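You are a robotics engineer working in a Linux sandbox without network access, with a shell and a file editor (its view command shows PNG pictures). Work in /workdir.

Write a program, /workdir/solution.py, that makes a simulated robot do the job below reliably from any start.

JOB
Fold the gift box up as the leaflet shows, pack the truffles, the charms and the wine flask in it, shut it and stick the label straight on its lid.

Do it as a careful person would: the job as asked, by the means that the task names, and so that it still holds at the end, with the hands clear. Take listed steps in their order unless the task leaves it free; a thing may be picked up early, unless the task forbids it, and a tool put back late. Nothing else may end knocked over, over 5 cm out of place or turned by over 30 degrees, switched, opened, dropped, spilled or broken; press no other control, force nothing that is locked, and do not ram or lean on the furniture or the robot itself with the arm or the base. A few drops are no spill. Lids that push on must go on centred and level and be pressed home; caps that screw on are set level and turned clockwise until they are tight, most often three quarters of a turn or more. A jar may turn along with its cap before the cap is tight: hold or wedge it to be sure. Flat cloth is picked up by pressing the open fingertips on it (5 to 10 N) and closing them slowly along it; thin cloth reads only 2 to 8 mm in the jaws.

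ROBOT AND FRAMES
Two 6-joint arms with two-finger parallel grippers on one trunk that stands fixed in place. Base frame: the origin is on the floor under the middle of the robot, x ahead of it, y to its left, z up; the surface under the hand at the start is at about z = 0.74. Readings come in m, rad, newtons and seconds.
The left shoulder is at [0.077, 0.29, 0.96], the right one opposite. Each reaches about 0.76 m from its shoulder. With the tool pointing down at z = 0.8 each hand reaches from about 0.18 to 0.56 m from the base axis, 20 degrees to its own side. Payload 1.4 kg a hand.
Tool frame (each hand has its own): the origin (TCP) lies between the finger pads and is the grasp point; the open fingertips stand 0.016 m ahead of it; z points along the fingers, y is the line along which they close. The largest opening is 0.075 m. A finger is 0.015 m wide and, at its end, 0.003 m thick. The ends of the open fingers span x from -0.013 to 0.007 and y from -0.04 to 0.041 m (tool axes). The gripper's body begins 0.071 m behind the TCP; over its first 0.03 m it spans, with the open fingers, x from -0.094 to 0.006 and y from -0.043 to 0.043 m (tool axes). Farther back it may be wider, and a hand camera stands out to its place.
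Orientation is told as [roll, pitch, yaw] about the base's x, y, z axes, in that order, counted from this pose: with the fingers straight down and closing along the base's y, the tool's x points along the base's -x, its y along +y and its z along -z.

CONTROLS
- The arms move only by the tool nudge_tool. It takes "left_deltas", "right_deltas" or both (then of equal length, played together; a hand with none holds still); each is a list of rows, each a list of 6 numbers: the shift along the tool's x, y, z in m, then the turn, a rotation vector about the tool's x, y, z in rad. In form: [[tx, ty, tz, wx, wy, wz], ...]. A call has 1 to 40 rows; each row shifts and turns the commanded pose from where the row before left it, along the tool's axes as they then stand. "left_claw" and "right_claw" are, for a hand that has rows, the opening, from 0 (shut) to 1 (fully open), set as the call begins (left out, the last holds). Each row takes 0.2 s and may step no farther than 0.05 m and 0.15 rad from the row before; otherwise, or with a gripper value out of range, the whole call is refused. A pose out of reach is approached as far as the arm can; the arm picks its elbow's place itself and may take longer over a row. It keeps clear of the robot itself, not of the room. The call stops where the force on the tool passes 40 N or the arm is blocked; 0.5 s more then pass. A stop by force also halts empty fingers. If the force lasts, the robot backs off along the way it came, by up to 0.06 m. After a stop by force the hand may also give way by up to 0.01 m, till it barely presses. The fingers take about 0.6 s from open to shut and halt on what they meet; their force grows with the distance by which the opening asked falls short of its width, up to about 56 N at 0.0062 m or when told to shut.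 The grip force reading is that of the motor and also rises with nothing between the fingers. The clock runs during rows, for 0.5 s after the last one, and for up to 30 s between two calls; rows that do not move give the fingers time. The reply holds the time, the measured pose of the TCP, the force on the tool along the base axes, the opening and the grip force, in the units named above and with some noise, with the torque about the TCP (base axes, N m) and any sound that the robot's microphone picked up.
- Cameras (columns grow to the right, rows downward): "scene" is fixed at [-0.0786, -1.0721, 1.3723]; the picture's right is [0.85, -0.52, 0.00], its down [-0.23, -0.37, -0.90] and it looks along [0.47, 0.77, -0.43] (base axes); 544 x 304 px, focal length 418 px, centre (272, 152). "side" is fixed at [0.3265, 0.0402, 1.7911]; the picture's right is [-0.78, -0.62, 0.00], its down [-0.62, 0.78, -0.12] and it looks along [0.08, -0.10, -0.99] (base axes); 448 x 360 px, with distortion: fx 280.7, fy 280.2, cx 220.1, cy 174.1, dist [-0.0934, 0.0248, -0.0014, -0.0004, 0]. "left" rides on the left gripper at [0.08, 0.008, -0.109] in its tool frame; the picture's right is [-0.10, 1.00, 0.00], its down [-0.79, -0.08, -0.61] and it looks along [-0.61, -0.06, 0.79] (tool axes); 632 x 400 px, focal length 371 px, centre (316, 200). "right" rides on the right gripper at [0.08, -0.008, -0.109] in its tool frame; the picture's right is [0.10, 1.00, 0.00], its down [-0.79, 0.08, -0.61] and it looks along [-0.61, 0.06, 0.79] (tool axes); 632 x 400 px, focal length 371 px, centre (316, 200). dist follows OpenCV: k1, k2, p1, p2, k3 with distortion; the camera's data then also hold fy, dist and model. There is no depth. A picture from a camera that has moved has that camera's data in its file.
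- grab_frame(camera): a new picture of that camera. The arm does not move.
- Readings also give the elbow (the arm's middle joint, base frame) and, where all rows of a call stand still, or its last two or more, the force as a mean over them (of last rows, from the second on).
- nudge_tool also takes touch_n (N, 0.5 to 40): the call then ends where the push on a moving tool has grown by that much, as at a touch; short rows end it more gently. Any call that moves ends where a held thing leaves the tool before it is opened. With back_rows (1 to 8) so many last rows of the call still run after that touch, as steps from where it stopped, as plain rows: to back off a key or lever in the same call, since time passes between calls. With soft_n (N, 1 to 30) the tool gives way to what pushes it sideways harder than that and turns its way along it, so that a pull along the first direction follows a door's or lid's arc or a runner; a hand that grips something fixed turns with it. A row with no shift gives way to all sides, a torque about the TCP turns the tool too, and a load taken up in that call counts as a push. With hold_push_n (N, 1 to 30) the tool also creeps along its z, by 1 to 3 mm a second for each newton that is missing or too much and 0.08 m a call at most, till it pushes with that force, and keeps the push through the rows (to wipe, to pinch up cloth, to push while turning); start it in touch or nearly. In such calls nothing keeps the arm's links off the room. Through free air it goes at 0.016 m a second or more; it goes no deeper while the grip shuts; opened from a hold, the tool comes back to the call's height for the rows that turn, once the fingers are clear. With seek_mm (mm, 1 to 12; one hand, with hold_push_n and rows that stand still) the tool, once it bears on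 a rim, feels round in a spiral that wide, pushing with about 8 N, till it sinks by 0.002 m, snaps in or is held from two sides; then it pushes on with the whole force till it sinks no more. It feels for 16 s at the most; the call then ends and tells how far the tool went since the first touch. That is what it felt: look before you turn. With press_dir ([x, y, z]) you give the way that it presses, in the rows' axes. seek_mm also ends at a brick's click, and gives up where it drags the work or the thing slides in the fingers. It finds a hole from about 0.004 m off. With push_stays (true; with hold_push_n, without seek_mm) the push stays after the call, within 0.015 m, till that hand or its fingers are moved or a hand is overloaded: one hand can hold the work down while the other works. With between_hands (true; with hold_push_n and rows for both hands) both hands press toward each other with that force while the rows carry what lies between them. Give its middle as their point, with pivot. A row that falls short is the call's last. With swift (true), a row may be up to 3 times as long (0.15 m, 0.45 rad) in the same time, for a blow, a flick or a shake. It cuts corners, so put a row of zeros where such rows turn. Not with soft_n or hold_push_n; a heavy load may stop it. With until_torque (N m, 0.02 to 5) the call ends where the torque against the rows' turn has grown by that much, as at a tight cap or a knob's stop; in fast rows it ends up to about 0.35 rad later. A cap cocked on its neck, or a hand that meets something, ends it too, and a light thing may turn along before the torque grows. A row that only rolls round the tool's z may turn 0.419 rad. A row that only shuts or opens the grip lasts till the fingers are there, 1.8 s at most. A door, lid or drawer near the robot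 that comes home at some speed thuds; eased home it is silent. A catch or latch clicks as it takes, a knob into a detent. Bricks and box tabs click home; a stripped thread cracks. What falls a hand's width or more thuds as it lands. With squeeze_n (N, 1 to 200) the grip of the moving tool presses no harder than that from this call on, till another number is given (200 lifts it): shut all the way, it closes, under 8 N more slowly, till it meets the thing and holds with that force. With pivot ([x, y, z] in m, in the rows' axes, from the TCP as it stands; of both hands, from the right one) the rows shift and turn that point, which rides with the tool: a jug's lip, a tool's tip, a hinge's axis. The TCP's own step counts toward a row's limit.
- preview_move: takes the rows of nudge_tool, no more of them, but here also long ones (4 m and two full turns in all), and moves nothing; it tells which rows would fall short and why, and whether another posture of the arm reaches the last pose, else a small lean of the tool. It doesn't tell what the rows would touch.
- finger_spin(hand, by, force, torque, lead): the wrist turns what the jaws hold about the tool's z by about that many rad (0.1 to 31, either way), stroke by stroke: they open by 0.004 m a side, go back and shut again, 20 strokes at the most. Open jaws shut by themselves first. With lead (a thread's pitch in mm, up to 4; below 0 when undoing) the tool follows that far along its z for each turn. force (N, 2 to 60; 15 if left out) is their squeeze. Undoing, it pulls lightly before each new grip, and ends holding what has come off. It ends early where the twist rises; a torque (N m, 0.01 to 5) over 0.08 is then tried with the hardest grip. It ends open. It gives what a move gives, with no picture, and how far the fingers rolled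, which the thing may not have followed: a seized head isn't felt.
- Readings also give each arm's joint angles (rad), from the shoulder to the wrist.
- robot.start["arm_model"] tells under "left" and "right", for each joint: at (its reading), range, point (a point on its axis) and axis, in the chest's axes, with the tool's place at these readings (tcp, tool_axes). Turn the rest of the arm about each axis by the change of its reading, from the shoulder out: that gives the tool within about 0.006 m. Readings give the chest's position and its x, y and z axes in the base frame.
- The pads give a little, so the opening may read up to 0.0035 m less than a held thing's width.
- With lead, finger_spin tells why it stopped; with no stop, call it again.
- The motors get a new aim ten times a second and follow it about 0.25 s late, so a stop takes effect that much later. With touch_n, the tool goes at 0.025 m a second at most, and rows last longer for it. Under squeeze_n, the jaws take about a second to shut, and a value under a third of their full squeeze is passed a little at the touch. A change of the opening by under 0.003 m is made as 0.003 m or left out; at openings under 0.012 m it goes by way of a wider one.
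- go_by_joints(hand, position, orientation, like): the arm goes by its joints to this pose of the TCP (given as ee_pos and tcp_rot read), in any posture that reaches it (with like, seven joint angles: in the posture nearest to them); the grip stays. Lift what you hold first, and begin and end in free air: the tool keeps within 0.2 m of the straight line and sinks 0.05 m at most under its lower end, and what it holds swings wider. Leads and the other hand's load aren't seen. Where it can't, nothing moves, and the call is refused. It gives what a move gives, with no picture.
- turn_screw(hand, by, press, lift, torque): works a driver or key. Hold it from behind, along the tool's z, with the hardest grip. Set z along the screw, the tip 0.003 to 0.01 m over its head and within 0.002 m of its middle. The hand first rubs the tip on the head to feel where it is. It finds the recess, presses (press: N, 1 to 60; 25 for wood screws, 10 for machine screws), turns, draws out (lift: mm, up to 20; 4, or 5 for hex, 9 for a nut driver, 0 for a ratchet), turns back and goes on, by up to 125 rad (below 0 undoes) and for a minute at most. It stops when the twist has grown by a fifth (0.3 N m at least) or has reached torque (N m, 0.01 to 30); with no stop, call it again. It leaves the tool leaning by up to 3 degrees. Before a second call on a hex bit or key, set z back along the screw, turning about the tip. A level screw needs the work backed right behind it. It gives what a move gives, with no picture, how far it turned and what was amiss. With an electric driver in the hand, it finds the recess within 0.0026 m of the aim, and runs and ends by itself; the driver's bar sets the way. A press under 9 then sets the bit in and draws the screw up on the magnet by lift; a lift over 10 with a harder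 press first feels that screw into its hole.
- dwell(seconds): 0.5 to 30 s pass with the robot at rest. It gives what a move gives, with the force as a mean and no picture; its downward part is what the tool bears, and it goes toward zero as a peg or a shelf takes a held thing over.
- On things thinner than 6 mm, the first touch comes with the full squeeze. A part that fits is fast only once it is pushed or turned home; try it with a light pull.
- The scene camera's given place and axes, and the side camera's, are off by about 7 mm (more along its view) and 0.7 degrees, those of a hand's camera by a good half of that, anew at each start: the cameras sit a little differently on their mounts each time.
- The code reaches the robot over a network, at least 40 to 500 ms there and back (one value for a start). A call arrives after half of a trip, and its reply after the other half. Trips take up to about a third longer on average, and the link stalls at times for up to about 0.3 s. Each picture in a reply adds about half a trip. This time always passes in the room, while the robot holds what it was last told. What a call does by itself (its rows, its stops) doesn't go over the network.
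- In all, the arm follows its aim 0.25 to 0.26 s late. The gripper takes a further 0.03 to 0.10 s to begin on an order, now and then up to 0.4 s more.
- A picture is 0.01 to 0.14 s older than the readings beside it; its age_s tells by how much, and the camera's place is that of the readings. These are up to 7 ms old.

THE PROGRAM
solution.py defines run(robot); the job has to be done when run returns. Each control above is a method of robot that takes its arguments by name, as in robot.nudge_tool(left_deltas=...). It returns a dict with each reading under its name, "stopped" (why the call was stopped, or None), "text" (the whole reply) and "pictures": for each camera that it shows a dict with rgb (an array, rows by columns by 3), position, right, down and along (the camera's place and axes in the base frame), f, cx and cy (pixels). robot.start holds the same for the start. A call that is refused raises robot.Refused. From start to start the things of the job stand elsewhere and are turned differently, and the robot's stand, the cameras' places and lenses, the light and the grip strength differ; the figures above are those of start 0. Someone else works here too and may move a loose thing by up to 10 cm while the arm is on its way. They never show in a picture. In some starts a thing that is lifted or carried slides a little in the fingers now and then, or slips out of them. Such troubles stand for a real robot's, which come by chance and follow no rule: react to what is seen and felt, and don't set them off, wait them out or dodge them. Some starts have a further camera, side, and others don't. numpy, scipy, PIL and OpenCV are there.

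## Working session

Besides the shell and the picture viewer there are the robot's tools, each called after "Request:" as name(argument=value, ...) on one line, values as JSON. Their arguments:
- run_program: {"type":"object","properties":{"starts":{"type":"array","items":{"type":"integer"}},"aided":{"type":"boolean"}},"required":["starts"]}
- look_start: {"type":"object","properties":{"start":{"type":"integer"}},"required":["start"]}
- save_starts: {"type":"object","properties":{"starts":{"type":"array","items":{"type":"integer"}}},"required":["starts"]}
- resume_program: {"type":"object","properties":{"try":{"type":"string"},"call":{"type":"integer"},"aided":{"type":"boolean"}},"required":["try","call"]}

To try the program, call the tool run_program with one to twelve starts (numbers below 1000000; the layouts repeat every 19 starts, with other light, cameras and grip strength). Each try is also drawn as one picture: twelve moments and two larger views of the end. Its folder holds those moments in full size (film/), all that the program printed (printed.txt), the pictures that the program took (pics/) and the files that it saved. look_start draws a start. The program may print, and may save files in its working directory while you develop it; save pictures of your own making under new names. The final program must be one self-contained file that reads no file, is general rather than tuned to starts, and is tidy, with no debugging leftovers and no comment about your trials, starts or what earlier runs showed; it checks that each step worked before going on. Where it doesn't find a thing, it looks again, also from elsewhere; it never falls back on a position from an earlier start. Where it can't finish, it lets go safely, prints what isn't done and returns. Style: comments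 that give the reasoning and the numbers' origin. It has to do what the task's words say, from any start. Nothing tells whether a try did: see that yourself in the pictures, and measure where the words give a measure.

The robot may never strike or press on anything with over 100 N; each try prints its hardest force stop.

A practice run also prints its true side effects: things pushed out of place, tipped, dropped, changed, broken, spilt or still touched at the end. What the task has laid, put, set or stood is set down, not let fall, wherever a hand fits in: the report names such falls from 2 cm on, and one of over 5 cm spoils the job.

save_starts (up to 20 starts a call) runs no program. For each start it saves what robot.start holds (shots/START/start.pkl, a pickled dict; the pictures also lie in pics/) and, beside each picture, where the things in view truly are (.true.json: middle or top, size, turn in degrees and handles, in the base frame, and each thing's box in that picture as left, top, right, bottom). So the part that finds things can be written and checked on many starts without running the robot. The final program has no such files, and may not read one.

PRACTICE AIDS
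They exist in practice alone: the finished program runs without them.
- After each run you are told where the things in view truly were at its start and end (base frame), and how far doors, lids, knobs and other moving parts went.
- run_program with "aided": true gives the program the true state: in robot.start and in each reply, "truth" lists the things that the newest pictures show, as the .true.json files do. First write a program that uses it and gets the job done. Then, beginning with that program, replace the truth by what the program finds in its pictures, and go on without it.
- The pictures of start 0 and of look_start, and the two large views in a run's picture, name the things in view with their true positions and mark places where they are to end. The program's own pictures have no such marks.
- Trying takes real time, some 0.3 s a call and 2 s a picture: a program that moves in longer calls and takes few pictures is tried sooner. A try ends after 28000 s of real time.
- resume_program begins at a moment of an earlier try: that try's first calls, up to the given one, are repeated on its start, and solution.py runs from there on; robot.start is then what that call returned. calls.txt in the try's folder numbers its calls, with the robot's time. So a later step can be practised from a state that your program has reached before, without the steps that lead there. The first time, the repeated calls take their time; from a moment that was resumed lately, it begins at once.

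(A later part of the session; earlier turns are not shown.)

Request:
run_program(starts=[251,261,253,252,254,259,257,260,250,263], aided=true)

```text
start 251: the program ran to its end; ended at 928 s after 405 calls; force stops 0; side effects: none; picture: runs/142_start251/film.png
truly, at the start (base frame, m): gift box middle [0.351, -0.128, 0.741], turned -65.0 degrees; truffles middle [0.426, 0.174, 0.753], turned -98.0 degrees; gift box inside top [0.355, -0.126, 0.743], turned -65.0 degrees; charms middle [0.342, 0.186, 0.753], turned -98.0 degrees; wine flask middle [0.51, 0.162, 0.755], turned -8.0 degrees; label middle [0.375, -0.527, 0.815], turned -105.0 degrees; gift box left inner wall middle [0.263, 0.059, 0.741], turned to 0.0 degrees (shut 90.0, open 0.0); gift box left wall top middle [0.28, 0.024, 0.741], turned to 0.0 degrees (shut 90.0, open 0.0); gift box left back ear middle [0.384, 0.015, 0.741], turned to 0.0 degrees (shut 90.0, open 0.0); gift box left outer wall middle [0.296, -0.011, 0.741], turned to -0.0 degrees (shut 90.0, open 0.0); gift tray middle [0.426, 0.174, 0.746], turned -98.0 degrees; gift box front wall middle [0.268, -0.167, 0.741], turned to 0.0 degrees (shut 90.0, open 0.0); gift box left lid wing middle [0.47, 0.048, 0.741], turned to 0.0 degrees (shut 90.0, open 0.0); gift box right front ear middle [0.318, -0.271, 0.741], turned to -0.0 degrees (shut 90.0, open 0.0); gift box left front ear middle [0.22, -0.062, 0.741], turned to -0.0 degrees (shut 90.0, open 0.0); gift box back wall middle [0.434, -0.089, 0.741], turned to -0.0 degrees (shut 90.0, open 0.0)
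truly, at the end (base frame, m): gift box middle [0.322, -0.071, 0.741], turned -77.0 degrees; truffles middle [0.322, -0.067, 0.751], turned -77.0 degrees; gift box inside top [0.326, -0.07, 0.743], turned -77.0 degrees; charms middle [0.321, -0.072, 0.768], turned -78.0 degrees; label middle [0.32, -0.091, 0.812], turned -78.0 degrees; gift box right wall top middle [0.341, -0.159, 0.812], turned to 93.0 degrees (shut 90.0, open 0.0); gift box right front ear middle [0.311, -0.166, 0.776], turned to 89.5 degrees (shut 90.0, open 0.0); gift box right outer wall middle [0.342, -0.163, 0.777], turned to 89.6 degrees (shut 90.0, open 0.0); gift box right inner wall middle [0.341, -0.156, 0.777], turned to 86.4 degrees (shut 90.0, open 0.0); gift box right lid wing middle [0.341, -0.149, 0.784], turned to 93.9 degrees (shut 90.0, open 0.0); gift tray middle [0.427, 0.177, 0.746], turned -97.0 degrees; gift box lid middle [0.322, -0.071, 0.81], turned to 91.4 degrees (shut 90.0, open 0.0); label feeder middle [0.417, -0.538, 0.777], turned -105.0 degrees; gift box front wall middle [0.266, -0.084, 0.777], turned to 89.4 degrees (shut 90.0, open 0.0); gift box tuck flap middle [0.269, -0.083, 0.776], turned to 88.2 degrees (shut 90.0, open 0.0); gift box back wall middle [0.376, -0.059, 0.777], turned to 91.0 degrees (shut 90.0, open 0.0)
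truly, parts that move: gift box left inner wall turns from 90 (shut) to 0 (open) degrees: 0 at the start, 0 to 112 on the way, 87.9 at the end; gift box left wall top turns from 90 (shut) to 0 (open) degrees: 0 at the start, 0 to 97.9 on the way, 91.5 at the end; gift box left back ear turns from 90 (shut) to 0 (open) degrees: 0 at the start, 0 to 129.7 on the way, 89.5 at the end; gift box left outer wall turns from 90 (shut) to 0 (open) degrees: -0 at the start, -0.8 to 90.4 on the way, 89.6 at the end; gift box front wall turns from 90 (shut) to 0 (open) degrees: 0 at the start, -49.6 to 147.6 on the way, 89.4 at the end; gift box left lid wing turns from 90 (shut) to 0 (open) degrees: 0 at the start, -1.5 to 161.4 on the way, 92.4 at the end; gift box right front ear turns from 90 (shut) to 0 (open) degrees: -0 at the start, -29.1 to 146 on the way, 89.5 at the end; gift box left front ear turns from 90 (shut) to 0 (open) degrees: -0 at the start, -29.1 to 146.3 on the way, 89.5 at the end

start 261: the program ran to its end; ended at 878 s after 397 calls; force stops 0; side effects: none; picture: runs/142_start261/film.png
truly, at the start (base frame, m): gift box middle [0.362, 0.0, 0.741], turned -74.0 degrees; truffles middle [0.394, 0.405, 0.753], turned -72.0 degrees; gift box inside top [0.366, 0.001, 0.743], turned -74.0 degrees; charms middle [0.313, 0.379, 0.753], turned -72.0 degrees; wine flask middle [0.475, 0.43, 0.755], turned 18.0 degrees; label middle [0.341, -0.348, 0.815], turned -60.0 degrees; gift box front wall middle [0.274, -0.024, 0.741], turned to 0.0 degrees (shut 90.0, open 0.0); gift box left front ear middle [0.244, 0.087, 0.741], turned to -0.0 degrees (shut 90.0, open 0.0); gift box right front ear middle [0.306, -0.135, 0.741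], turned to -0.0 degrees (shut 90.0, open 0.0); gift box left outer wall middle [0.327, 0.125, 0.741], turned to -0.0 degrees (shut 90.0, open 0.0); gift box right outer wall middle [0.397, -0.124, 0.741], turned to -0.0 degrees (shut 90.0, open 0.0); gift box left wall top middle [0.317, 0.162, 0.741], turned to 0.0 degrees (shut 90.0, open 0.0); gift box back wall middle [0.451, 0.025, 0.741], turned to -0.0 degrees (shut 90.0, open 0.0); gift box right wall top middle [0.407, -0.161, 0.741], turned to 0.0 degrees (shut 90.0, open 0.0); gift tray middle [0.394, 0.405, 0.746], turned -72.0 degrees; gift box left back ear middle [0.418, 0.135, 0.741], turned to 0.0 degrees (shut 90.0, open 0.0)
truly, at the end (base frame, m): gift box middle [0.342, -0.03, 0.741], turned -76.0 degrees; truffles middle [0.341, -0.026, 0.751], turned -77.0 degrees; gift box inside top [0.346, -0.029, 0.743], turned -76.0 degrees; charms middle [0.343, -0.031, 0.768], turned -77.0 degrees; wine flask middle [0.34, -0.032, 0.786], turned 13.0 degrees; label middle [0.345, -0.052, 0.812], turned -76.0 degrees; label feeder middle [0.378, -0.327, 0.777], turned -60.0 degrees; gift tray middle [0.394, 0.405, 0.746], turned -72.0 degrees; gift box right wall top middle [0.364, -0.117, 0.812], turned to 93.1 degrees (shut 90.0, open 0.0); gift box right front ear middle [0.333, -0.125, 0.776], turned to 89.5 degrees (shut 90.0, open 0.0); gift box right outer wall middle [0.364, -0.12, 0.777], turned to 89.6 degrees (shut 90.0, open 0.0); gift box right inner wall middle [0.363, -0.113, 0.777], turned to 86.3 degrees (shut 90.0, open 0.0); gift box right lid wing middle [0.363, -0.106, 0.784], turned to 95.8 degrees (shut 90.0, open 0.0); gift box right back ear middle [0.393, -0.11, 0.775],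 turned to 89.5 degrees (shut 90.0, open 0.0); gift box left wall top middle [0.321, 0.058, 0.812], turned to 91.5 degrees (shut 90.0, open 0.0); gift box left outer wall middle [0.32, 0.061, 0.777], turned to 89.6 degrees (shut 90.0, open 0.0)
truly, parts that move: gift box front wall turns from 90 (shut) to 0 (open) degrees: 0 at the start, -52.9 to 146.3 on the way, 89.4 at the end; gift box left front ear turns from 90 (shut) to 0 (open) degrees: -0 at the start, -21.9 to 144.3 on the way, 89.5 at the end; gift box right front ear turns from 90 (shut) to 0 (open) degrees: -0 at the start, -21.9 to 141.8 on the way, 89.5 at the end; gift box left outer wall turns from 90 (shut) to 0 (open) degrees: -0 at the start, -0.9 to 90.4 on the way, 89.6 at the end; gift box right outer wall turns from 90 (shut) to 0 (open) degrees: -0 at the start, -5.1 to 90.4 on the way, 89.6 at the end; gift box left wall top turns from 90 (shut) to 0 (open) degrees: 0 at the start, 0 to 94.9 on the way, 91.5 at the end; gift box back wall turns from 90 (shut) to 0 (open) degrees: -0 at the start, -0 to 140.3 on the way, 90.9 at the end; gift box right wall top turns from 90 (shut) to 0 (open) degrees: 0 at the start, -0.9 to 99.6 on the way, 93.1 at the end

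start 253: the program ran to its end; ended at 981 s after 409 calls; force stops 0; side effects: none; picture: runs/142_start253/film.png
truly, at the start (base frame, m): gift box middle [0.442, -0.018, 0.741], turned -120.0 degrees; truffles middle [0.465, 0.302, 0.753], turned -85.0 degrees; gift box inside top [0.446, -0.02, 0.743], turned -120.0 degrees; charms middle [0.381, 0.294, 0.753], turned -85.0 degrees; wine flask middle [0.55, 0.309, 0.755], turned 5.0 degrees; label middle [0.477, -0.393, 0.815], turned -118.0 degrees; gift box right front ear middle [0.306, -0.072, 0.741], turned to -0.0 degrees (shut 90.0, open 0.0); gift box front wall middle [0.363, 0.028, 0.741], turned to 0.0 degrees (shut 90.0, open 0.0); gift box right outer wall middle [0.377, -0.129, 0.741], turned to -0.0 degrees (shut 90.0, open 0.0); gift box right wall top middle [0.358, -0.163, 0.741], turned to 0.0 degrees (shut 90.0, open 0.0); gift box right inner wall middle [0.339, -0.196, 0.741], turned to 0.0 degrees (shut 90.0, open 0.0); gift box right back ear middle [0.463, -0.163, 0.741], turned to 0.0 degrees (shut 90.0, open 0.0); gift box left front ear middle [0.421, 0.127, 0.741], turned to -0.0 degrees (shut 90.0, open 0.0); gift box back wall middle [0.522, -0.064, 0.741], turned to -0.0 degrees (shut 90.0, open 0.0); gift tray middle [0.465, 0.302, 0.746], turned -85.0 degrees; gift box left outer wall middle [0.507, 0.094, 0.741], turned to -0.0 degrees (shut 90.0, open 0.0)
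truly, at the end (base frame, m): gift box middle [0.348, 0.05, 0.741], turned -72.0 degrees; truffles middle [0.344, 0.057, 0.751], turned -72.0 degrees; gift box inside top [0.351, 0.051, 0.743], turned -72.0 degrees; charms middle [0.346, 0.052, 0.768], turned -72.0 degrees; wine flask middle [0.349, 0.05, 0.786], turned 17.0 degrees; label middle [0.353, 0.03, 0.812], turned -73.0 degrees; gift box left wall top middle [0.32, 0.136, 0.812], turned to 92.3 degrees (shut 90.0, open 0.0); gift box left back ear middle [0.349, 0.145, 0.775], turned to 89.5 degrees (shut 90.0, open 0.0); gift box left outer wall middle [0.319, 0.139, 0.777], turned to 89.6 degrees (shut 90.0, open 0.0); gift tray middle [0.465, 0.302, 0.746], turned -85.0 degrees; gift box left lid wing middle [0.325, 0.128, 0.784], turned to 92.9 degrees (shut 90.0, open 0.0); gift box left inner wall middle [0.321, 0.132, 0.777], turned to 87.2 degrees (shut 90.0, open 0.0); gift box left front ear middle [0.29, 0.126, 0.776], turned to 89.5 degrees (shut 90.0, open 0.0); label feeder middle [0.515, -0.413, 0.777], turned -118.0 degrees; gift box lid middle [0.348, 0.05, 0.81], turned to 91.5 degrees (shut 90.0, open 0.0); gift box back wall middle [0.401, 0.067, 0.777], turned to 91.0 degrees (shut 90.0, open 0.0)
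truly, parts that move: gift box right front ear turns from 90 (shut) to 0 (open) degrees: -0 at the start, -28.4 to 146.3 on the way, 89.5 at the end; gift box front wall turns from 90 (shut) to 0 (open) degrees: 0 at the start, -45.5 to 147.4 on the way, 89.4 at the end; gift box right outer wall turns from 90 (shut) to 0 (open) degrees: -0 at the start, -4 to 90.4 on the way, 89.6 at the end; gift box right wall top turns from 90 (shut) to 0 (open) degrees: 0 at the start, -0.1 to 99.5 on the way, 92.8 at the end; gift box right inner wall turns from 90 (shut) to 0 (open) degrees: 0 at the start, -0.1 to 106.5 on the way, 86.6 at the end; gift box right back ear turns from 90 (shut) to 0 (open) degrees: 0 at the start, -1.2 to 140.2 on the way, 89.5 at the end; gift box left front ear turns from 90 (shut) to 0 (open) degrees: -0 at the start, -28.4 to 147.2 on the way, 89.5 at the end; gift box back wall turns from 90 (shut) to 0 (open) degrees: -0 at the start, -0 to 139.3 on the way, 91 at the end

start 252: the program ran to its end; ended at 961 s after 423 calls; force stops 3, the hardest at 42 N; side effects: none; picture: runs/142_start252/film.png
truly, at the start (base frame, m): gift box middle [0.393, -0.076, 0.741], turned -113.0 degrees; truffles middle [0.376, 0.262, 0.753], turned 86.0 degrees; gift box inside top [0.397, -0.078, 0.743], turned -113.0 degrees; charms middle [0.461, 0.255, 0.753], turned 86.0 degrees; wine flask middle [0.292, 0.268, 0.755], turned 176.0 degrees; label middle [0.369, -0.493, 0.815], turned -62.0 degrees; gift box right front ear middle [0.265, -0.148, 0.741], turned to -0.0 degrees (shut 90.0, open 0.0); gift box front wall middle [0.308, -0.041, 0.741], turned to 0.0 degrees (shut 90.0, open 0.0); gift box left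 front ear middle [0.354, 0.065, 0.741], turned to -0.0 degrees (shut 90.0, open 0.0); gift box right outer wall middle [0.344, -0.195, 0.741], turned to -0.0 degrees (shut 90.0, open 0.0); gift box right wall top middle [0.329, -0.231, 0.741], turned to 0.0 degrees (shut 90.0, open 0.0); gift tray middle [0.376, 0.262, 0.746], turned 86.0 degrees; gift box right inner wall middle [0.314, -0.267, 0.741], turned to 0.0 degrees (shut 90.0, open 0.0); gift box right back ear middle [0.433, -0.217, 0.741], turned to 0.0 degrees (shut 90.0, open 0.0); gift box back wall middle [0.478, -0.112, 0.741], turned to -0.0 degrees (shut 90.0, open 0.0); gift box left wall top middle [0.458, 0.079, 0.741], turned to 0.0 degrees (shut 90.0, open 0.0)
truly, at the end (base frame, m): gift box middle [0.367, -0.002, 0.741], turned -71.0 degrees; truffles middle [0.364, 0.001, 0.751], turned 109.0 degrees; gift box inside top [0.371, -0.001, 0.743], turned -71.0 degrees; charms middle [0.363, 0.0, 0.768], turned 109.0 degrees; wine flask middle [0.36, 0.005, 0.786], turned -161.0 degrees; label middle [0.377, -0.02, 0.812], turned -72.0 degrees; gift tray middle [0.376, 0.263, 0.746], turned 85.0 degrees; label feeder middle [0.407, -0.473, 0.777], turned -62.0 degrees; gift box left wall top middle [0.338, 0.083, 0.812], turned to 91.8 degrees (shut 90.0, open 0.0); gift box right wall top middle [0.397, -0.087, 0.812], turned to 92.9 degrees (shut 90.0, open 0.0); gift box right front ear middle [0.367, -0.098, 0.776], turned to 89.5 degrees (shut 90.0, open 0.0); gift box left back ear middle [0.367, 0.093, 0.775], turned to 89.5 degrees (shut 90.0, open 0.0); gift box left outer wall middle [0.337, 0.086, 0.777], turned to 89.6 degrees (shut 90.0, open 0.0); gift box left inner wall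 middle [0.339, 0.08, 0.777], turned to 87.6 degrees (shut 90.0, open 0.0); gift box left lid wing middle [0.343, 0.075, 0.784], turned to 92.4 degrees (shut 90.0, open 0.0); gift box right outer wall middle [0.398, -0.091, 0.777], turned to 89.6 degrees (shut 90.0, open 0.0)
truly, parts that move: gift box right front ear turns from 90 (shut) to 0 (open) degrees: -0 at the start, -51 to 144.8 on the way, 89.5 at the end; gift box front wall turns from 90 (shut) to 0 (open) degrees: 0 at the start, -44.4 to 153 on the way, 89.4 at the end; gift box left front ear turns from 90 (shut) to 0 (open) degrees: -0 at the start, -47.3 to 144.1 on the way, 89.5 at the end; gift box right outer wall turns from 90 (shut) to 0 (open) degrees: -0 at the start, -4.2 to 90.3 on the way, 89.6 at the end; gift box right wall top turns from 90 (shut) to 0 (open) degrees: 0 at the start, -0.1 to 99.5 on the way, 92.9 at the end; gift box right inner wall turns from 90 (shut) to 0 (open) degrees: 0 at the start, -0.1 to 108.7 on the way, 86.5 at the end; gift box right back ear turns from 90 (shut) to 0 (open) degrees: 0 at the start, -0.8 to 145.5 on the way, 89.5 at the end; gift box back wall turns from 90 (shut) to 0 (open) degrees: -0 at the start, -0.1 to 139.2 on the way, 90.9 at the end

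start 254: the program ran to its end; ended at 951 s after 398 calls; force stops 0; side effects: none; picture: runs/142_start254/film.png
truly, at the start (base frame, m): gift box middle [0.383, 0.024, 0.741], turned -70.0 degrees; truffles middle [0.388, 0.352, 0.753], turned 74.0 degrees; gift box inside top [0.387, 0.026, 0.743], turned -70.0 degrees; charms middle [0.47, 0.328, 0.753], turned 74.0 degrees; wine flask middle [0.307, 0.376, 0.755], turned 164.0 degrees; label middle [0.395, -0.358, 0.815], turned -105.0 degrees; gift box left inner wall middle [0.313, 0.218, 0.741], turned to 0.0 degrees (shut 90.0, open 0.0); gift box left wall top middle [0.326, 0.182, 0.741], turned to 0.0 degrees (shut 90.0, open 0.0); label feeder middle [0.437, -0.369, 0.777], turned -105.0 degrees; gift tray middle [0.388, 0.352, 0.746], turned 74.0 degrees; gift box left outer wall middle [0.339, 0.146, 0.741], turned to -0.0 degrees (shut 90.0, open 0.0); gift box left back ear middle [0.429, 0.164, 0.741], turned to 0.0 degrees (shut 90.0, open 0.0); gift box left front ear middle [0.259, 0.101, 0.741], turned to -0.0 degrees (shut 90.0, open 0.0); gift box left lid wing middle [0.517, 0.189, 0.741], turned to 0.0 degrees (shut 90.0, open 0.0); gift box back wall middle [0.47, 0.056, 0.741], turned to -0.0 degrees (shut 90.0, open 0.0); gift box front wall middle [0.297, -0.007, 0.741], turned to 0.0 degrees (shut 90.0, open 0.0)
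truly, at the end (base frame, m): gift box middle [0.341, 0.01, 0.741], turned -79.0 degrees; truffles middle [0.342, 0.016, 0.751], turned -79.0 degrees; gift box inside top [0.345, 0.011, 0.743], turned -79.0 degrees; charms middle [0.342, 0.01, 0.768], turned 101.0 degrees; wine flask middle [0.34, 0.012, 0.786], turned 11.0 degrees; label middle [0.343, -0.01, 0.812], turned -79.0 degrees; label feeder middle [0.437, -0.369, 0.777], turned -105.0 degrees; gift tray middle [0.388, 0.352, 0.746], turned 74.0 degrees; gift box left wall top middle [0.324, 0.098, 0.812], turned to 91.5 degrees (shut 90.0, open 0.0); gift box left outer wall middle [0.324, 0.102, 0.777], turned to 89.6 degrees (shut 90.0, open 0.0); gift box right wall top middle [0.357, -0.079, 0.812], turned to 93.6 degrees (shut 90.0, open 0.0); gift box left back ear middle [0.354, 0.104, 0.775], turned to 89.5 degrees (shut 90.0, open 0.0); gift box left inner wall middle [0.325, 0.095, 0.777], turned to 87.9 degrees (shut 90.0, open 0.0); gift box left lid wing middle [0.328, 0.089, 0.784], turned to 93.8 degrees (shut 90.0, open 0.0); gift box left front ear middle [0.293, 0.093, 0.776], turned to 89.5 degrees (shut 90.0, open 0.0); gift box right front ear middle [0.326, -0.085, 0.776], turned to 89.5 degrees (shut 90.0, open 0.0)
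truly, parts that move: gift box left inner wall turns from 90 (shut) to 0 (open) degrees: 0 at the start, 0 to 111.3 on the way, 87.9 at the end; gift box left wall top turns from 90 (shut) to 0 (open) degrees: 0 at the start, 0 to 94.3 on the way, 91.5 at the end; gift box left outer wall turns from 90 (shut) to 0 (open) degrees: -0 at the start, -0.8 to 90.4 on the way, 89.6 at the end; gift box left back ear turns from 90 (shut) to 0 (open) degrees: 0 at the start, 0 to 128.7 on the way, 89.5 at the end; gift box left front ear turns from 90 (shut) to 0 (open) degrees: -0 at the start, -21.8 to 142.8 on the way, 89.5 at the end; gift box left lid wing turns from 90 (shut) to 0 (open) degrees: 0 at the start, -1.4 to 165.2 on the way, 93.8 at the end; gift box back wall turns from 90 (shut) to 0 (open) degrees: -0 at the start, -0.1 to 138.8 on the way, 91 at the end; gift box front wall turns from 90 (shut) to 0 (open) degrees: 0 at the start, -42.7 to 146.2 on the way, 89.4 at the end

start 259: the program ran to its end; ended at 696 s after 308 calls; force stops 1, the hardest at 40 N; side effects: none; picture: runs/142_start259/film.png
truly, at the start (base frame, m): gift box middle [0.28, -0.095, 0.741], turned -105.0 degrees; truffles middle [0.367, 0.269, 0.753], turned -90.0 degrees; gift box inside top [0.284, -0.096, 0.743], turned -105.0 degrees; charms middle [0.282, 0.27, 0.753], turned -90.0 degrees; wine flask middle [0.452, 0.269, 0.755], turned 0.0 degrees; label middle [0.372, -0.445, 0.815], turned -73.0 degrees; gift box left inner wall middle [0.332, 0.105, 0.741], turned to 0.0 degrees (shut 90.0, open 0.0); gift box left wall top middle [0.323, 0.068, 0.741], turned to 0.0 degrees (shut 90.0, open 0.0); gift box back wall middle [0.369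, -0.118, 0.741], turned to -0.0 degrees (shut 90.0, open 0.0); gift box right back ear middle [0.338, -0.229, 0.741], turned to 0.0 degrees (shut 90.0, open 0.0); gift box right outer wall middle [0.247, -0.219, 0.741], turned to -0.0 degrees (shut 90.0, open 0.0); gift box left outer wall middle [0.313, 0.03, 0.741], turned to -0.0 degrees (shut 90.0, open 0.0); gift box left front ear middle [0.222, 0.04, 0.741], turned to -0.0 degrees (shut 90.0, open 0.0); gift box right wall top middle [0.237, -0.257, 0.741], turned to 0.0 degrees (shut 90.0, open 0.0); gift box front wall middle [0.191, -0.071, 0.741], turned to 0.0 degrees (shut 90.0, open 0.0); gift box right front ear middle [0.163, -0.183, 0.741], turned to -0.0 degrees (shut 90.0, open 0.0)
truly, at the end (base frame, m): gift box middle [0.361, -0.03, 0.741], turned -64.0 degrees; truffles middle [0.416, 0.254, 0.753], turned -88.0 degrees; gift box inside top [0.365, -0.028, 0.743], turned -64.0 degrees; charms middle [0.284, 0.27, 0.753], turned -90.0 degrees; wine flask middle [0.464, 0.269, 0.755], turned 2.0 degrees; label middle [0.372, -0.445, 0.815], turned -73.0 degrees; gift box left lid wing middle [0.367, 0.094, 0.867], turned to -1.4 degrees (shut 90.0, open 0.0); gift box left wall top middle [0.321, 0.051, 0.812], turned to 92.8 degrees (shut 90.0, open 0.0); gift box left outer wall middle [0.319, 0.054, 0.777], turned to 89.6 degrees (shut 90.0, open 0.0); gift box left front ear middle [0.293, 0.037, 0.776], turned to 89.5 degrees (shut 90.0, open 0.0); gift box left inner wall middle [0.322, 0.047, 0.777], turned to 86.6 degrees (shut 90.0, open 0.0); label feeder middle [0.413, -0.432, 0.777], turned -73.0 degrees; gift box left back ear middle [0.349, 0.065, 0.776], turned to 89.5 degrees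 (shut 90.0, open 0.0); gift box tuck flap middle [0.418, -0.001, 0.954], turned to -0.3 degrees (shut 90.0, open 0.0); gift box lid middle [0.415, -0.003, 0.867], turned to -1.1 degrees (shut 90.0, open 0.0); gift box right front ear middle [0.373, -0.125, 0.776], turned to 89.5 degrees (shut 90.0, open 0.0)
truly, parts that move: gift box left inner wall turns from 90 (shut) to 0 (open) degrees: 0 at the start, 0 to 110.1 on the way, 86.6 at the end; gift box left wall top turns from 90 (shut) to 0 (open) degrees: 0 at the start, 0 to 97.8 on the way, 92.8 at the end; gift box back wall turns from 90 (shut) to 0 (open) degrees: -0 at the start, -0.1 to 138.6 on the way, 88.9 at the end; gift box right back ear turns from 90 (shut) to 0 (open) degrees: 0 at the start, -0.4 to 144.4 on the way, 89.5 at the end; gift box right outer wall turns from 90 (shut) to 0 (open) degrees: -0 at the start, -3.9 to 90.4 on the way, 89.6 at the end; gift box left outer wall turns from 90 (shut) to 0 (open) degrees: -0 at the start, -0.8 to 90.4 on the way, 89.6 at the end; gift box left front ear turns from 90 (shut) to 0 (open) degrees: -0 at the start, -31.2 to 146.5 on the way, 89.5 at the end; gift box right wall top turns from 90 (shut) to 0 (open) degrees: 0 at the start, 0 to 99.5 on the way, 93.6 at the end
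STOP packing the goods packing the truffles: it isn't in the jaws

start 257: the program ran to its end; ended at 1001 s after 419 calls; force stops 0; side effects: none; picture: runs/142_start257/film.png
truly, at the start (base frame, m): gift box middle [0.268, -0.057, 0.741], turned -101.0 degrees; truffles middle [0.369, 0.296, 0.753], turned -98.0 degrees; gift box inside top [0.272, -0.057, 0.743], turned -101.0 degrees; charms middle [0.285, 0.308, 0.753], turned -98.0 degrees; wine flask middle [0.453, 0.283, 0.755], turned -8.0 degrees; label middle [0.305, -0.456, 0.815], turned -85.0 degrees; gift box back wall middle [0.359, -0.075, 0.741], turned to -0.0 degrees (shut 90.0, open 0.0); gift box left inner wall middle [0.309, 0.146, 0.741], turned to 0.0 degrees (shut 90.0, open 0.0); gift box right back ear middle [0.335, -0.187, 0.741], turned to 0.0 degrees (shut 90.0, open 0.0); gift box left wall top middle [0.301, 0.108, 0.741], turned to 0.0 degrees (shut 90.0, open 0.0); gift box right outer wall middle [0.243, -0.183, 0.741], turned to -0.0 degrees (shut 90.0, open 0.0); gift box left outer wall middle [0.294, 0.07, 0.741], turned to -0.0 degrees (shut 90.0, open 0.0); gift box right wall top middle [0.236, -0.221, 0.741], turned to 0.0 degrees (shut 90.0, open 0.0); gift box lid middle [0.447, -0.092, 0.741], turned to -0.0 degrees (shut 90.0, open 0.0); gift box right lid wing middle [0.426, -0.198, 0.741], turned to 0.0 degrees (shut 90.0, open 0.0); gift box left front ear middle [0.202, 0.074, 0.741], turned to -0.0 degrees (shut 90.0, open 0.0)
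truly, at the end (base frame, m): gift box middle [0.365, 0.004, 0.741], turned -68.0 degrees; truffles middle [0.362, 0.011, 0.751], turned -68.0 degrees; gift box inside top [0.369, 0.005, 0.743], turned -68.0 degrees; charms middle [0.368, 0.004, 0.768], turned -67.0 degrees; wine flask middle [0.366, 0.005, 0.786], turned 22.0 degrees; label middle [0.368, -0.02, 0.812], turned -69.0 degrees; gift tray middle [0.369, 0.296, 0.746], turned -98.0 degrees; label feeder middle [0.348, -0.453, 0.777], turned -85.0 degrees; gift box left wall top middle [0.331, 0.087, 0.812], turned to 91.9 degrees (shut 90.0, open 0.0); gift box left back ear middle [0.359, 0.099, 0.775], turned to 89.5 degrees (shut 90.0, open 0.0); gift box left outer wall middle [0.33, 0.09, 0.777], turned to 89.6 degrees (shut 90.0, open 0.0); gift box left inner wall middle [0.332, 0.084, 0.777], turned to 87.6 degrees (shut 90.0, open 0.0); gift box left lid wing middle [0.336, 0.079, 0.784], turned to 94.1 degrees (shut 90.0, open 0.0); gift box right front ear middle [0.369, -0.092, 0.776], turned to 89.5 degrees (shut 90.0, open 0.0); gift box right wall top middle [0.399, -0.08, 0.812], turned to 93.0 degrees (shut 90.0, open 0.0); gift box left front ear middle [0.302, 0.075, 0.776], turned to 89.5 degrees (shut 90.0, open 0.0)
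truly, parts that move: gift box back wall turns from 90 (shut) to 0 (open) degrees: -0 at the start, -0.1 to 138.5 on the way, 91 at the end; gift box left inner wall turns from 90 (shut) to 0 (open) degrees: 0 at the start, 0 to 109.3 on the way, 87.6 at the end; gift box right back ear turns from 90 (shut) to 0 (open) degrees: 0 at the start, -0.1 to 146.4 on the way, 89.5 at the end; gift box left wall top turns from 90 (shut) to 0 (open) degrees: 0 at the start, 0 to 94.5 on the way, 91.9 at the end; gift box right outer wall turns from 90 (shut) to 0 (open) degrees: -0 at the start, -4.2 to 90.4 on the way, 89.6 at the end; gift box left outer wall turns from 90 (shut) to 0 (open) degrees: -0 at the start, -0.8 to 90.4 on the way, 89.6 at the end; gift box right wall top turns from 90 (shut) to 0 (open) degrees: 0 at the start, 0 to 99.4 on the way, 93 at the end; gift box lid turns from 90 (shut) to 0 (open) degrees: -0 at the start, -34.6 to 91.4 on the way, 91.4 at the end

start 260: the program ran to its end; ended at 1015 s after 434 calls; force stops 0; side effects: none; picture: runs/142_start260/film.png
truly, at the start (base frame, m): gift box middle [0.362, -0.05, 0.741], turned -108.0 degrees; truffles middle [0.423, 0.322, 0.753], turned -73.0 degrees; gift box inside top [0.366, -0.051, 0.743], turned -108.0 degrees; charms middle [0.342, 0.297, 0.753], turned -73.0 degrees; wine flask middle [0.505, 0.347, 0.755], turned 17.0 degrees; label middle [0.386, -0.453, 0.815], turned -71.0 degrees; gift tray middle [0.423, 0.322, 0.746], turned -73.0 degrees; gift box left inner wall middle [0.425, 0.146, 0.741], turned to 0.0 degrees (shut 90.0, open 0.0); gift box front wall middle [0.275, -0.022, 0.741], turned to 0.0 degrees (shut 90.0, open 0.0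); gift box left front ear middle [0.311, 0.087, 0.741], turned to -0.0 degrees (shut 90.0, open 0.0); gift box left wall top middle [0.413, 0.11, 0.741], turned to 0.0 degrees (shut 90.0, open 0.0); gift box right front ear middle [0.24, -0.132, 0.741], turned to -0.0 degrees (shut 90.0, open 0.0); gift box left outer wall middle [0.401, 0.073, 0.741], turned to -0.0 degrees (shut 90.0, open 0.0); gift box right outer wall middle [0.322, -0.173, 0.741], turned to -0.0 degrees (shut 90.0, open 0.0); gift box right wall top middle [0.311, -0.21, 0.741], turned to 0.0 degrees (shut 90.0, open 0.0); gift box back wall middle [0.45, -0.078, 0.741], turned to -0.0 degrees (shut 90.0, open 0.0)
truly, at the end (base frame, m): gift box middle [0.382, -0.006, 0.741], turned -73.0 degrees; truffles middle [0.383, 0.0, 0.751], turned -73.0 degrees; gift box inside top [0.386, -0.005, 0.743], turned -73.0 degrees; charms middle [0.384, -0.005, 0.768], turned -73.0 degrees; wine flask middle [0.382, -0.003, 0.786], turned 18.0 degrees; label middle [0.393, -0.025, 0.812], turned -74.0 degrees; gift tray middle [0.423, 0.322, 0.746], turned -73.0 degrees; label feeder middle [0.427, -0.439, 0.777], turned -71.0 degrees; gift box left wall top middle [0.356, 0.081, 0.812], turned to 92.3 degrees (shut 90.0, open 0.0); gift box right wall top middle [0.408, -0.092, 0.812], turned to 92.9 degrees (shut 90.0, open 0.0); gift box right front ear middle [0.378, -0.101, 0.776], turned to 89.5 degrees (shut 90.0, open 0.0); gift box left outer wall middle [0.355, 0.084, 0.777], turned to 89.6 degrees (shut 90.0, open 0.0); gift box left back ear middle [0.386, 0.089, 0.775], turned to 89.5 degrees (shut 90.0, open 0.0); gift box right outer wall middle [0.409, -0.095, 0.777], turned to 89.6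 degrees (shut 90.0, open 0.0); gift box left inner wall middle [0.357, 0.077, 0.777], turned to 87.1 degrees (shut 90.0, open 0.0); gift box left lid wing middle [0.361, 0.071, 0.784], turned to 94.5 degrees (shut 90.0, open 0.0)
truly, parts that move: gift box left inner wall turns from 90 (shut) to 0 (open) degrees: 0 at the start, 0 to 112.3 on the way, 87.1 at the end; gift box front wall turns from 90 (shut) to 0 (open) degrees: 0 at the start, -44.1 to 147.1 on the way, 89.4 at the end; gift box left front ear turns from 90 (shut) to 0 (open) degrees: -0 at the start, -27.9 to 145.6 on the way, 89.5 at the end; gift box left wall top turns from 90 (shut) to 0 (open) degrees: 0 at the start, 0 to 95.9 on the way, 92.3 at the end; gift box right front ear turns from 90 (shut) to 0 (open) degrees: -0 at the start, -27.9 to 140.6 on the way, 89.5 at the end; gift box left outer wall turns from 90 (shut) to 0 (open) degrees: -0 at the start, -0.8 to 90.4 on the way, 89.6 at the end; gift box right outer wall turns from 90 (shut) to 0 (open) degrees: -0 at the start, -4.2 to 90.4 on the way, 89.6 at the end; gift box right wall top turns from 90 (shut) to 0 (open) degrees: 0 at the start, 0 to 99.5 on the way, 92.9 at the end

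start 250: the program ran to its end; ended at 1027 s after 416 calls; force stops 0; side effects: none; picture: runs/142_start250/film.png
truly, at the start (base frame, m): gift box middle [0.29, -0.083, 0.741], turned -113.0 degrees; truffles middle [0.336, 0.305, 0.753], turned 82.0 degrees; gift box inside top [0.293, -0.084, 0.743], turned -113.0 degrees; charms middle [0.42, 0.292, 0.753], turned 82.0 degrees; wine flask middle [0.252, 0.317, 0.755], turned 172.0 degrees; label middle [0.331, -0.458, 0.815], turned -71.0 degrees; gift box back wall middle [0.375, -0.118, 0.741], turned to -0.0 degrees (shut 90.0, open 0.0); gift box right back ear middle [0.328, -0.224, 0.741], turned to 0.0 degrees (shut 90.0, open 0.0); gift box right outer wall middle [0.239, -0.202, 0.741], turned to -0.0 degrees (shut 90.0, open 0.0); gift box front wall middle [0.205, -0.047, 0.741], turned to 0.0 degrees (shut 90.0, open 0.0); gift tray middle [0.336, 0.305, 0.746], turned 82.0 degrees; gift box right wall top middle [0.224, -0.237, 0.741], turned to 0.0 degrees (shut 90.0, open 0.0); gift box lid middle [0.458, -0.154, 0.741], turned to -0.0 degrees (shut 90.0, open 0.0); gift box left inner wall middle [0.37, 0.107, 0.741], turned to 0.0 degrees (shut 90.0, open 0.0); gift box left back ear middle [0.418, -0.012, 0.741], turned to 0.0 degrees (shut 90.0, open 0.0); gift box right front ear middle [0.161, -0.154, 0.741], turned to -0.0 degrees (shut 90.0, open 0.0)
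truly, at the end (base frame, m): gift box middle [0.361, -0.004, 0.741], turned -70.0 degrees; truffles middle [0.359, 0.002, 0.751], turned 110.0 degrees; gift box inside top [0.365, -0.003, 0.743], turned -70.0 degrees; charms middle [0.36, -0.003, 0.768], turned 110.0 degrees; wine flask middle [0.357, 0.004, 0.786], turned -160.0 degrees; label middle [0.367, -0.023, 0.812], turned -71.0 degrees; gift tray middle [0.336, 0.305, 0.746], turned 82.0 degrees; label feeder middle [0.372, -0.444, 0.777], turned -71.0 degrees; gift box left wall top middle [0.33, 0.081, 0.812], turned to 91.4 degrees (shut 90.0, open 0.0); gift box right wall top middle [0.392, -0.089, 0.812], turned to 92.9 degrees (shut 90.0, open 0.0); gift box right front ear middle [0.362, -0.1, 0.776], turned to 89.5 degrees (shut 90.0, open 0.0); gift box left back ear middle [0.359, 0.091, 0.775], turned to 89.5 degrees (shut 90.0, open 0.0); gift box left outer wall middle [0.329, 0.084, 0.777], turned to 89.6 degrees (shut 90.0, open 0.0); gift box right outer wall middle [0.393, -0.092, 0.777], turned to 89.6 degrees (shut 90.0, open 0.0); gift box left inner wall middle [0.332, 0.077, 0.777], turned to 88.0 degrees (shut 90.0, open 0.0); gift box left lid wing middle [0.336, 0.072, 0.784], turned to 94.2 degrees (shut 90.0, open 0.0)
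truly, parts that move: gift box back wall turns from 90 (shut) to 0 (open) degrees: -0 at the start, -0.1 to 138.8 on the way, 90.9 at the end; gift box right back ear turns from 90 (shut) to 0 (open) degrees: 0 at the start, -0.6 to 147 on the way, 89.5 at the end; gift box right outer wall turns from 90 (shut) to 0 (open) degrees: -0 at the start, -3.8 to 90.3 on the way, 89.6 at the end; gift box front wall turns from 90 (shut) to 0 (open) degrees: 0 at the start, -42.4 to 147.8 on the way, 89.4 at the end; gift box right wall top turns from 90 (shut) to 0 (open) degrees: 0 at the start, -0.1 to 99.4 on the way, 92.9 at the end; gift box lid turns from 90 (shut) to 0 (open) degrees: -0 at the start, -35 to 91.5 on the way, 91.5 at the end; gift box left inner wall turns from 90 (shut) to 0 (open) degrees: 0 at the start, 0 to 110.9 on the way, 88 at the end; gift box left back ear turns from 90 (shut) to 0 (open) degrees: 0 at the start, 0 to 131.2 on the way, 89.5 at the end

start 263: the program ran to its end; ended at 979 s after 407 calls; force stops 0; side effects: none; picture: runs/142_start263/film.png
truly, at the start (base frame, m): gift box middle [0.325, 0.032, 0.741], turned -86.0 degrees; truffles middle [0.368, 0.409, 0.753], turned -76.0 degrees; gift box inside top [0.329, 0.032, 0.743], turned -86.0 degrees; charms middle [0.285, 0.388, 0.753], turned -76.0 degrees; wine flask middle [0.45, 0.429, 0.755], turned 14.0 degrees; label middle [0.327, -0.348, 0.815], turned -75.0 degrees; gift box front wall middle [0.233, 0.026, 0.741], turned to 0.0 degrees (shut 90.0, open 0.0); gift box left inner wall middle [0.311, 0.238, 0.741], turned to 0.0 degrees (shut 90.0, open 0.0); gift box right front ear middle [0.242, -0.089, 0.741], turned to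 -0.0 degrees (shut 90.0, open 0.0); gift box left wall top middle [0.314, 0.199, 0.741], turned to 0.0 degrees (shut 90.0, open 0.0); gift box right outer wall middle [0.333, -0.097, 0.741], turned to -0.0 degrees (shut 90.0, open 0.0); gift box right wall top middle [0.336, -0.136, 0.741], turned to 0.0 degrees (shut 90.0, open 0.0); gift box left outer wall middle [0.316, 0.161, 0.741], turned to -0.0 degrees (shut 90.0, open 0.0); gift box back wall middle [0.417, 0.038, 0.741], turned to -0.0 degrees (shut 90.0, open 0.0); gift box left front ear middle [0.227, 0.141, 0.741], turned to -0.0 degrees (shut 90.0, open 0.0); gift tray middle [0.368, 0.409, 0.746], turned -76.0 degrees
truly, at the end (base frame, m): gift box middle [0.374, 0.002, 0.741], turned -71.0 degrees; truffles middle [0.369, 0.005, 0.751], turned -72.0 degrees; charms middle [0.37, 0.0, 0.768], turned -72.0 degrees; wine flask middle [0.368, 0.003, 0.786], turned 18.0 degrees; label middle [0.38, -0.015, 0.812], turned -71.0 degrees; label feeder middle [0.368, -0.337, 0.777], turned -75.0 degrees; gift tray middle [0.368, 0.409, 0.746], turned -76.0 degrees; gift box left wall top middle [0.345, 0.088, 0.812], turned to 91.8 degrees (shut 90.0, open 0.0); gift box left outer wall middle [0.344, 0.091, 0.777], turned to 89.6 degrees (shut 90.0, open 0.0); gift box left back ear middle [0.374, 0.097, 0.775], turned to 89.5 degrees (shut 90.0, open 0.0); gift box left inner wall middle [0.346, 0.084, 0.777], turned to 87.7 degrees (shut 90.0, open 0.0); gift box right wall top middle [0.403, -0.083, 0.812], turned to 92.8 degrees (shut 90.0, open 0.0); gift box right front ear middle [0.373, -0.093, 0.776], turned to 89.5 degrees (shut 90.0, open 0.0); gift box left lid wing middle [0.35, 0.078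, 0.784], turned to 94.5 degrees (shut 90.0, open 0.0); gift box left front ear middle [0.315, 0.077, 0.776], turned to 89.5 degrees (shut 90.0, open 0.0); gift box right outer wall middle [0.404, -0.086, 0.777], turned to 89.6 degrees (shut 90.0, open 0.0)
truly, parts that move: gift box front wall turns from 90 (shut) to 0 (open) degrees: 0 at the start, -40.5 to 146.1 on the way, 89.4 at the end; gift box left inner wall turns from 90 (shut) to 0 (open) degrees: 0 at the start, 0 to 110.5 on the way, 87.7 at the end; gift box right front ear turns from 90 (shut) to 0 (open) degrees: -0 at the start, -21.6 to 143 on the way, 89.5 at the end; gift box left wall top turns from 90 (shut) to 0 (open) degrees: 0 at the start, 0 to 94.3 on the way, 91.8 at the end; gift box right outer wall turns from 90 (shut) to 0 (open) degrees: -0 at the start, -4 to 90.4 on the way, 89.6 at the end; gift box right wall top turns from 90 (shut) to 0 (open) degrees: 0 at the start, 0 to 99.6 on the way, 92.8 at the end; gift box left outer wall turns from 90 (shut) to 0 (open) degrees: -0 at the start, -0.8 to 90.4 on the way, 89.6 at the end; gift box back wall turns from 90 (shut) to 0 (open) degrees: -0 at the start, -0.1 to 138.6 on the way, 90.9 at the end
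```

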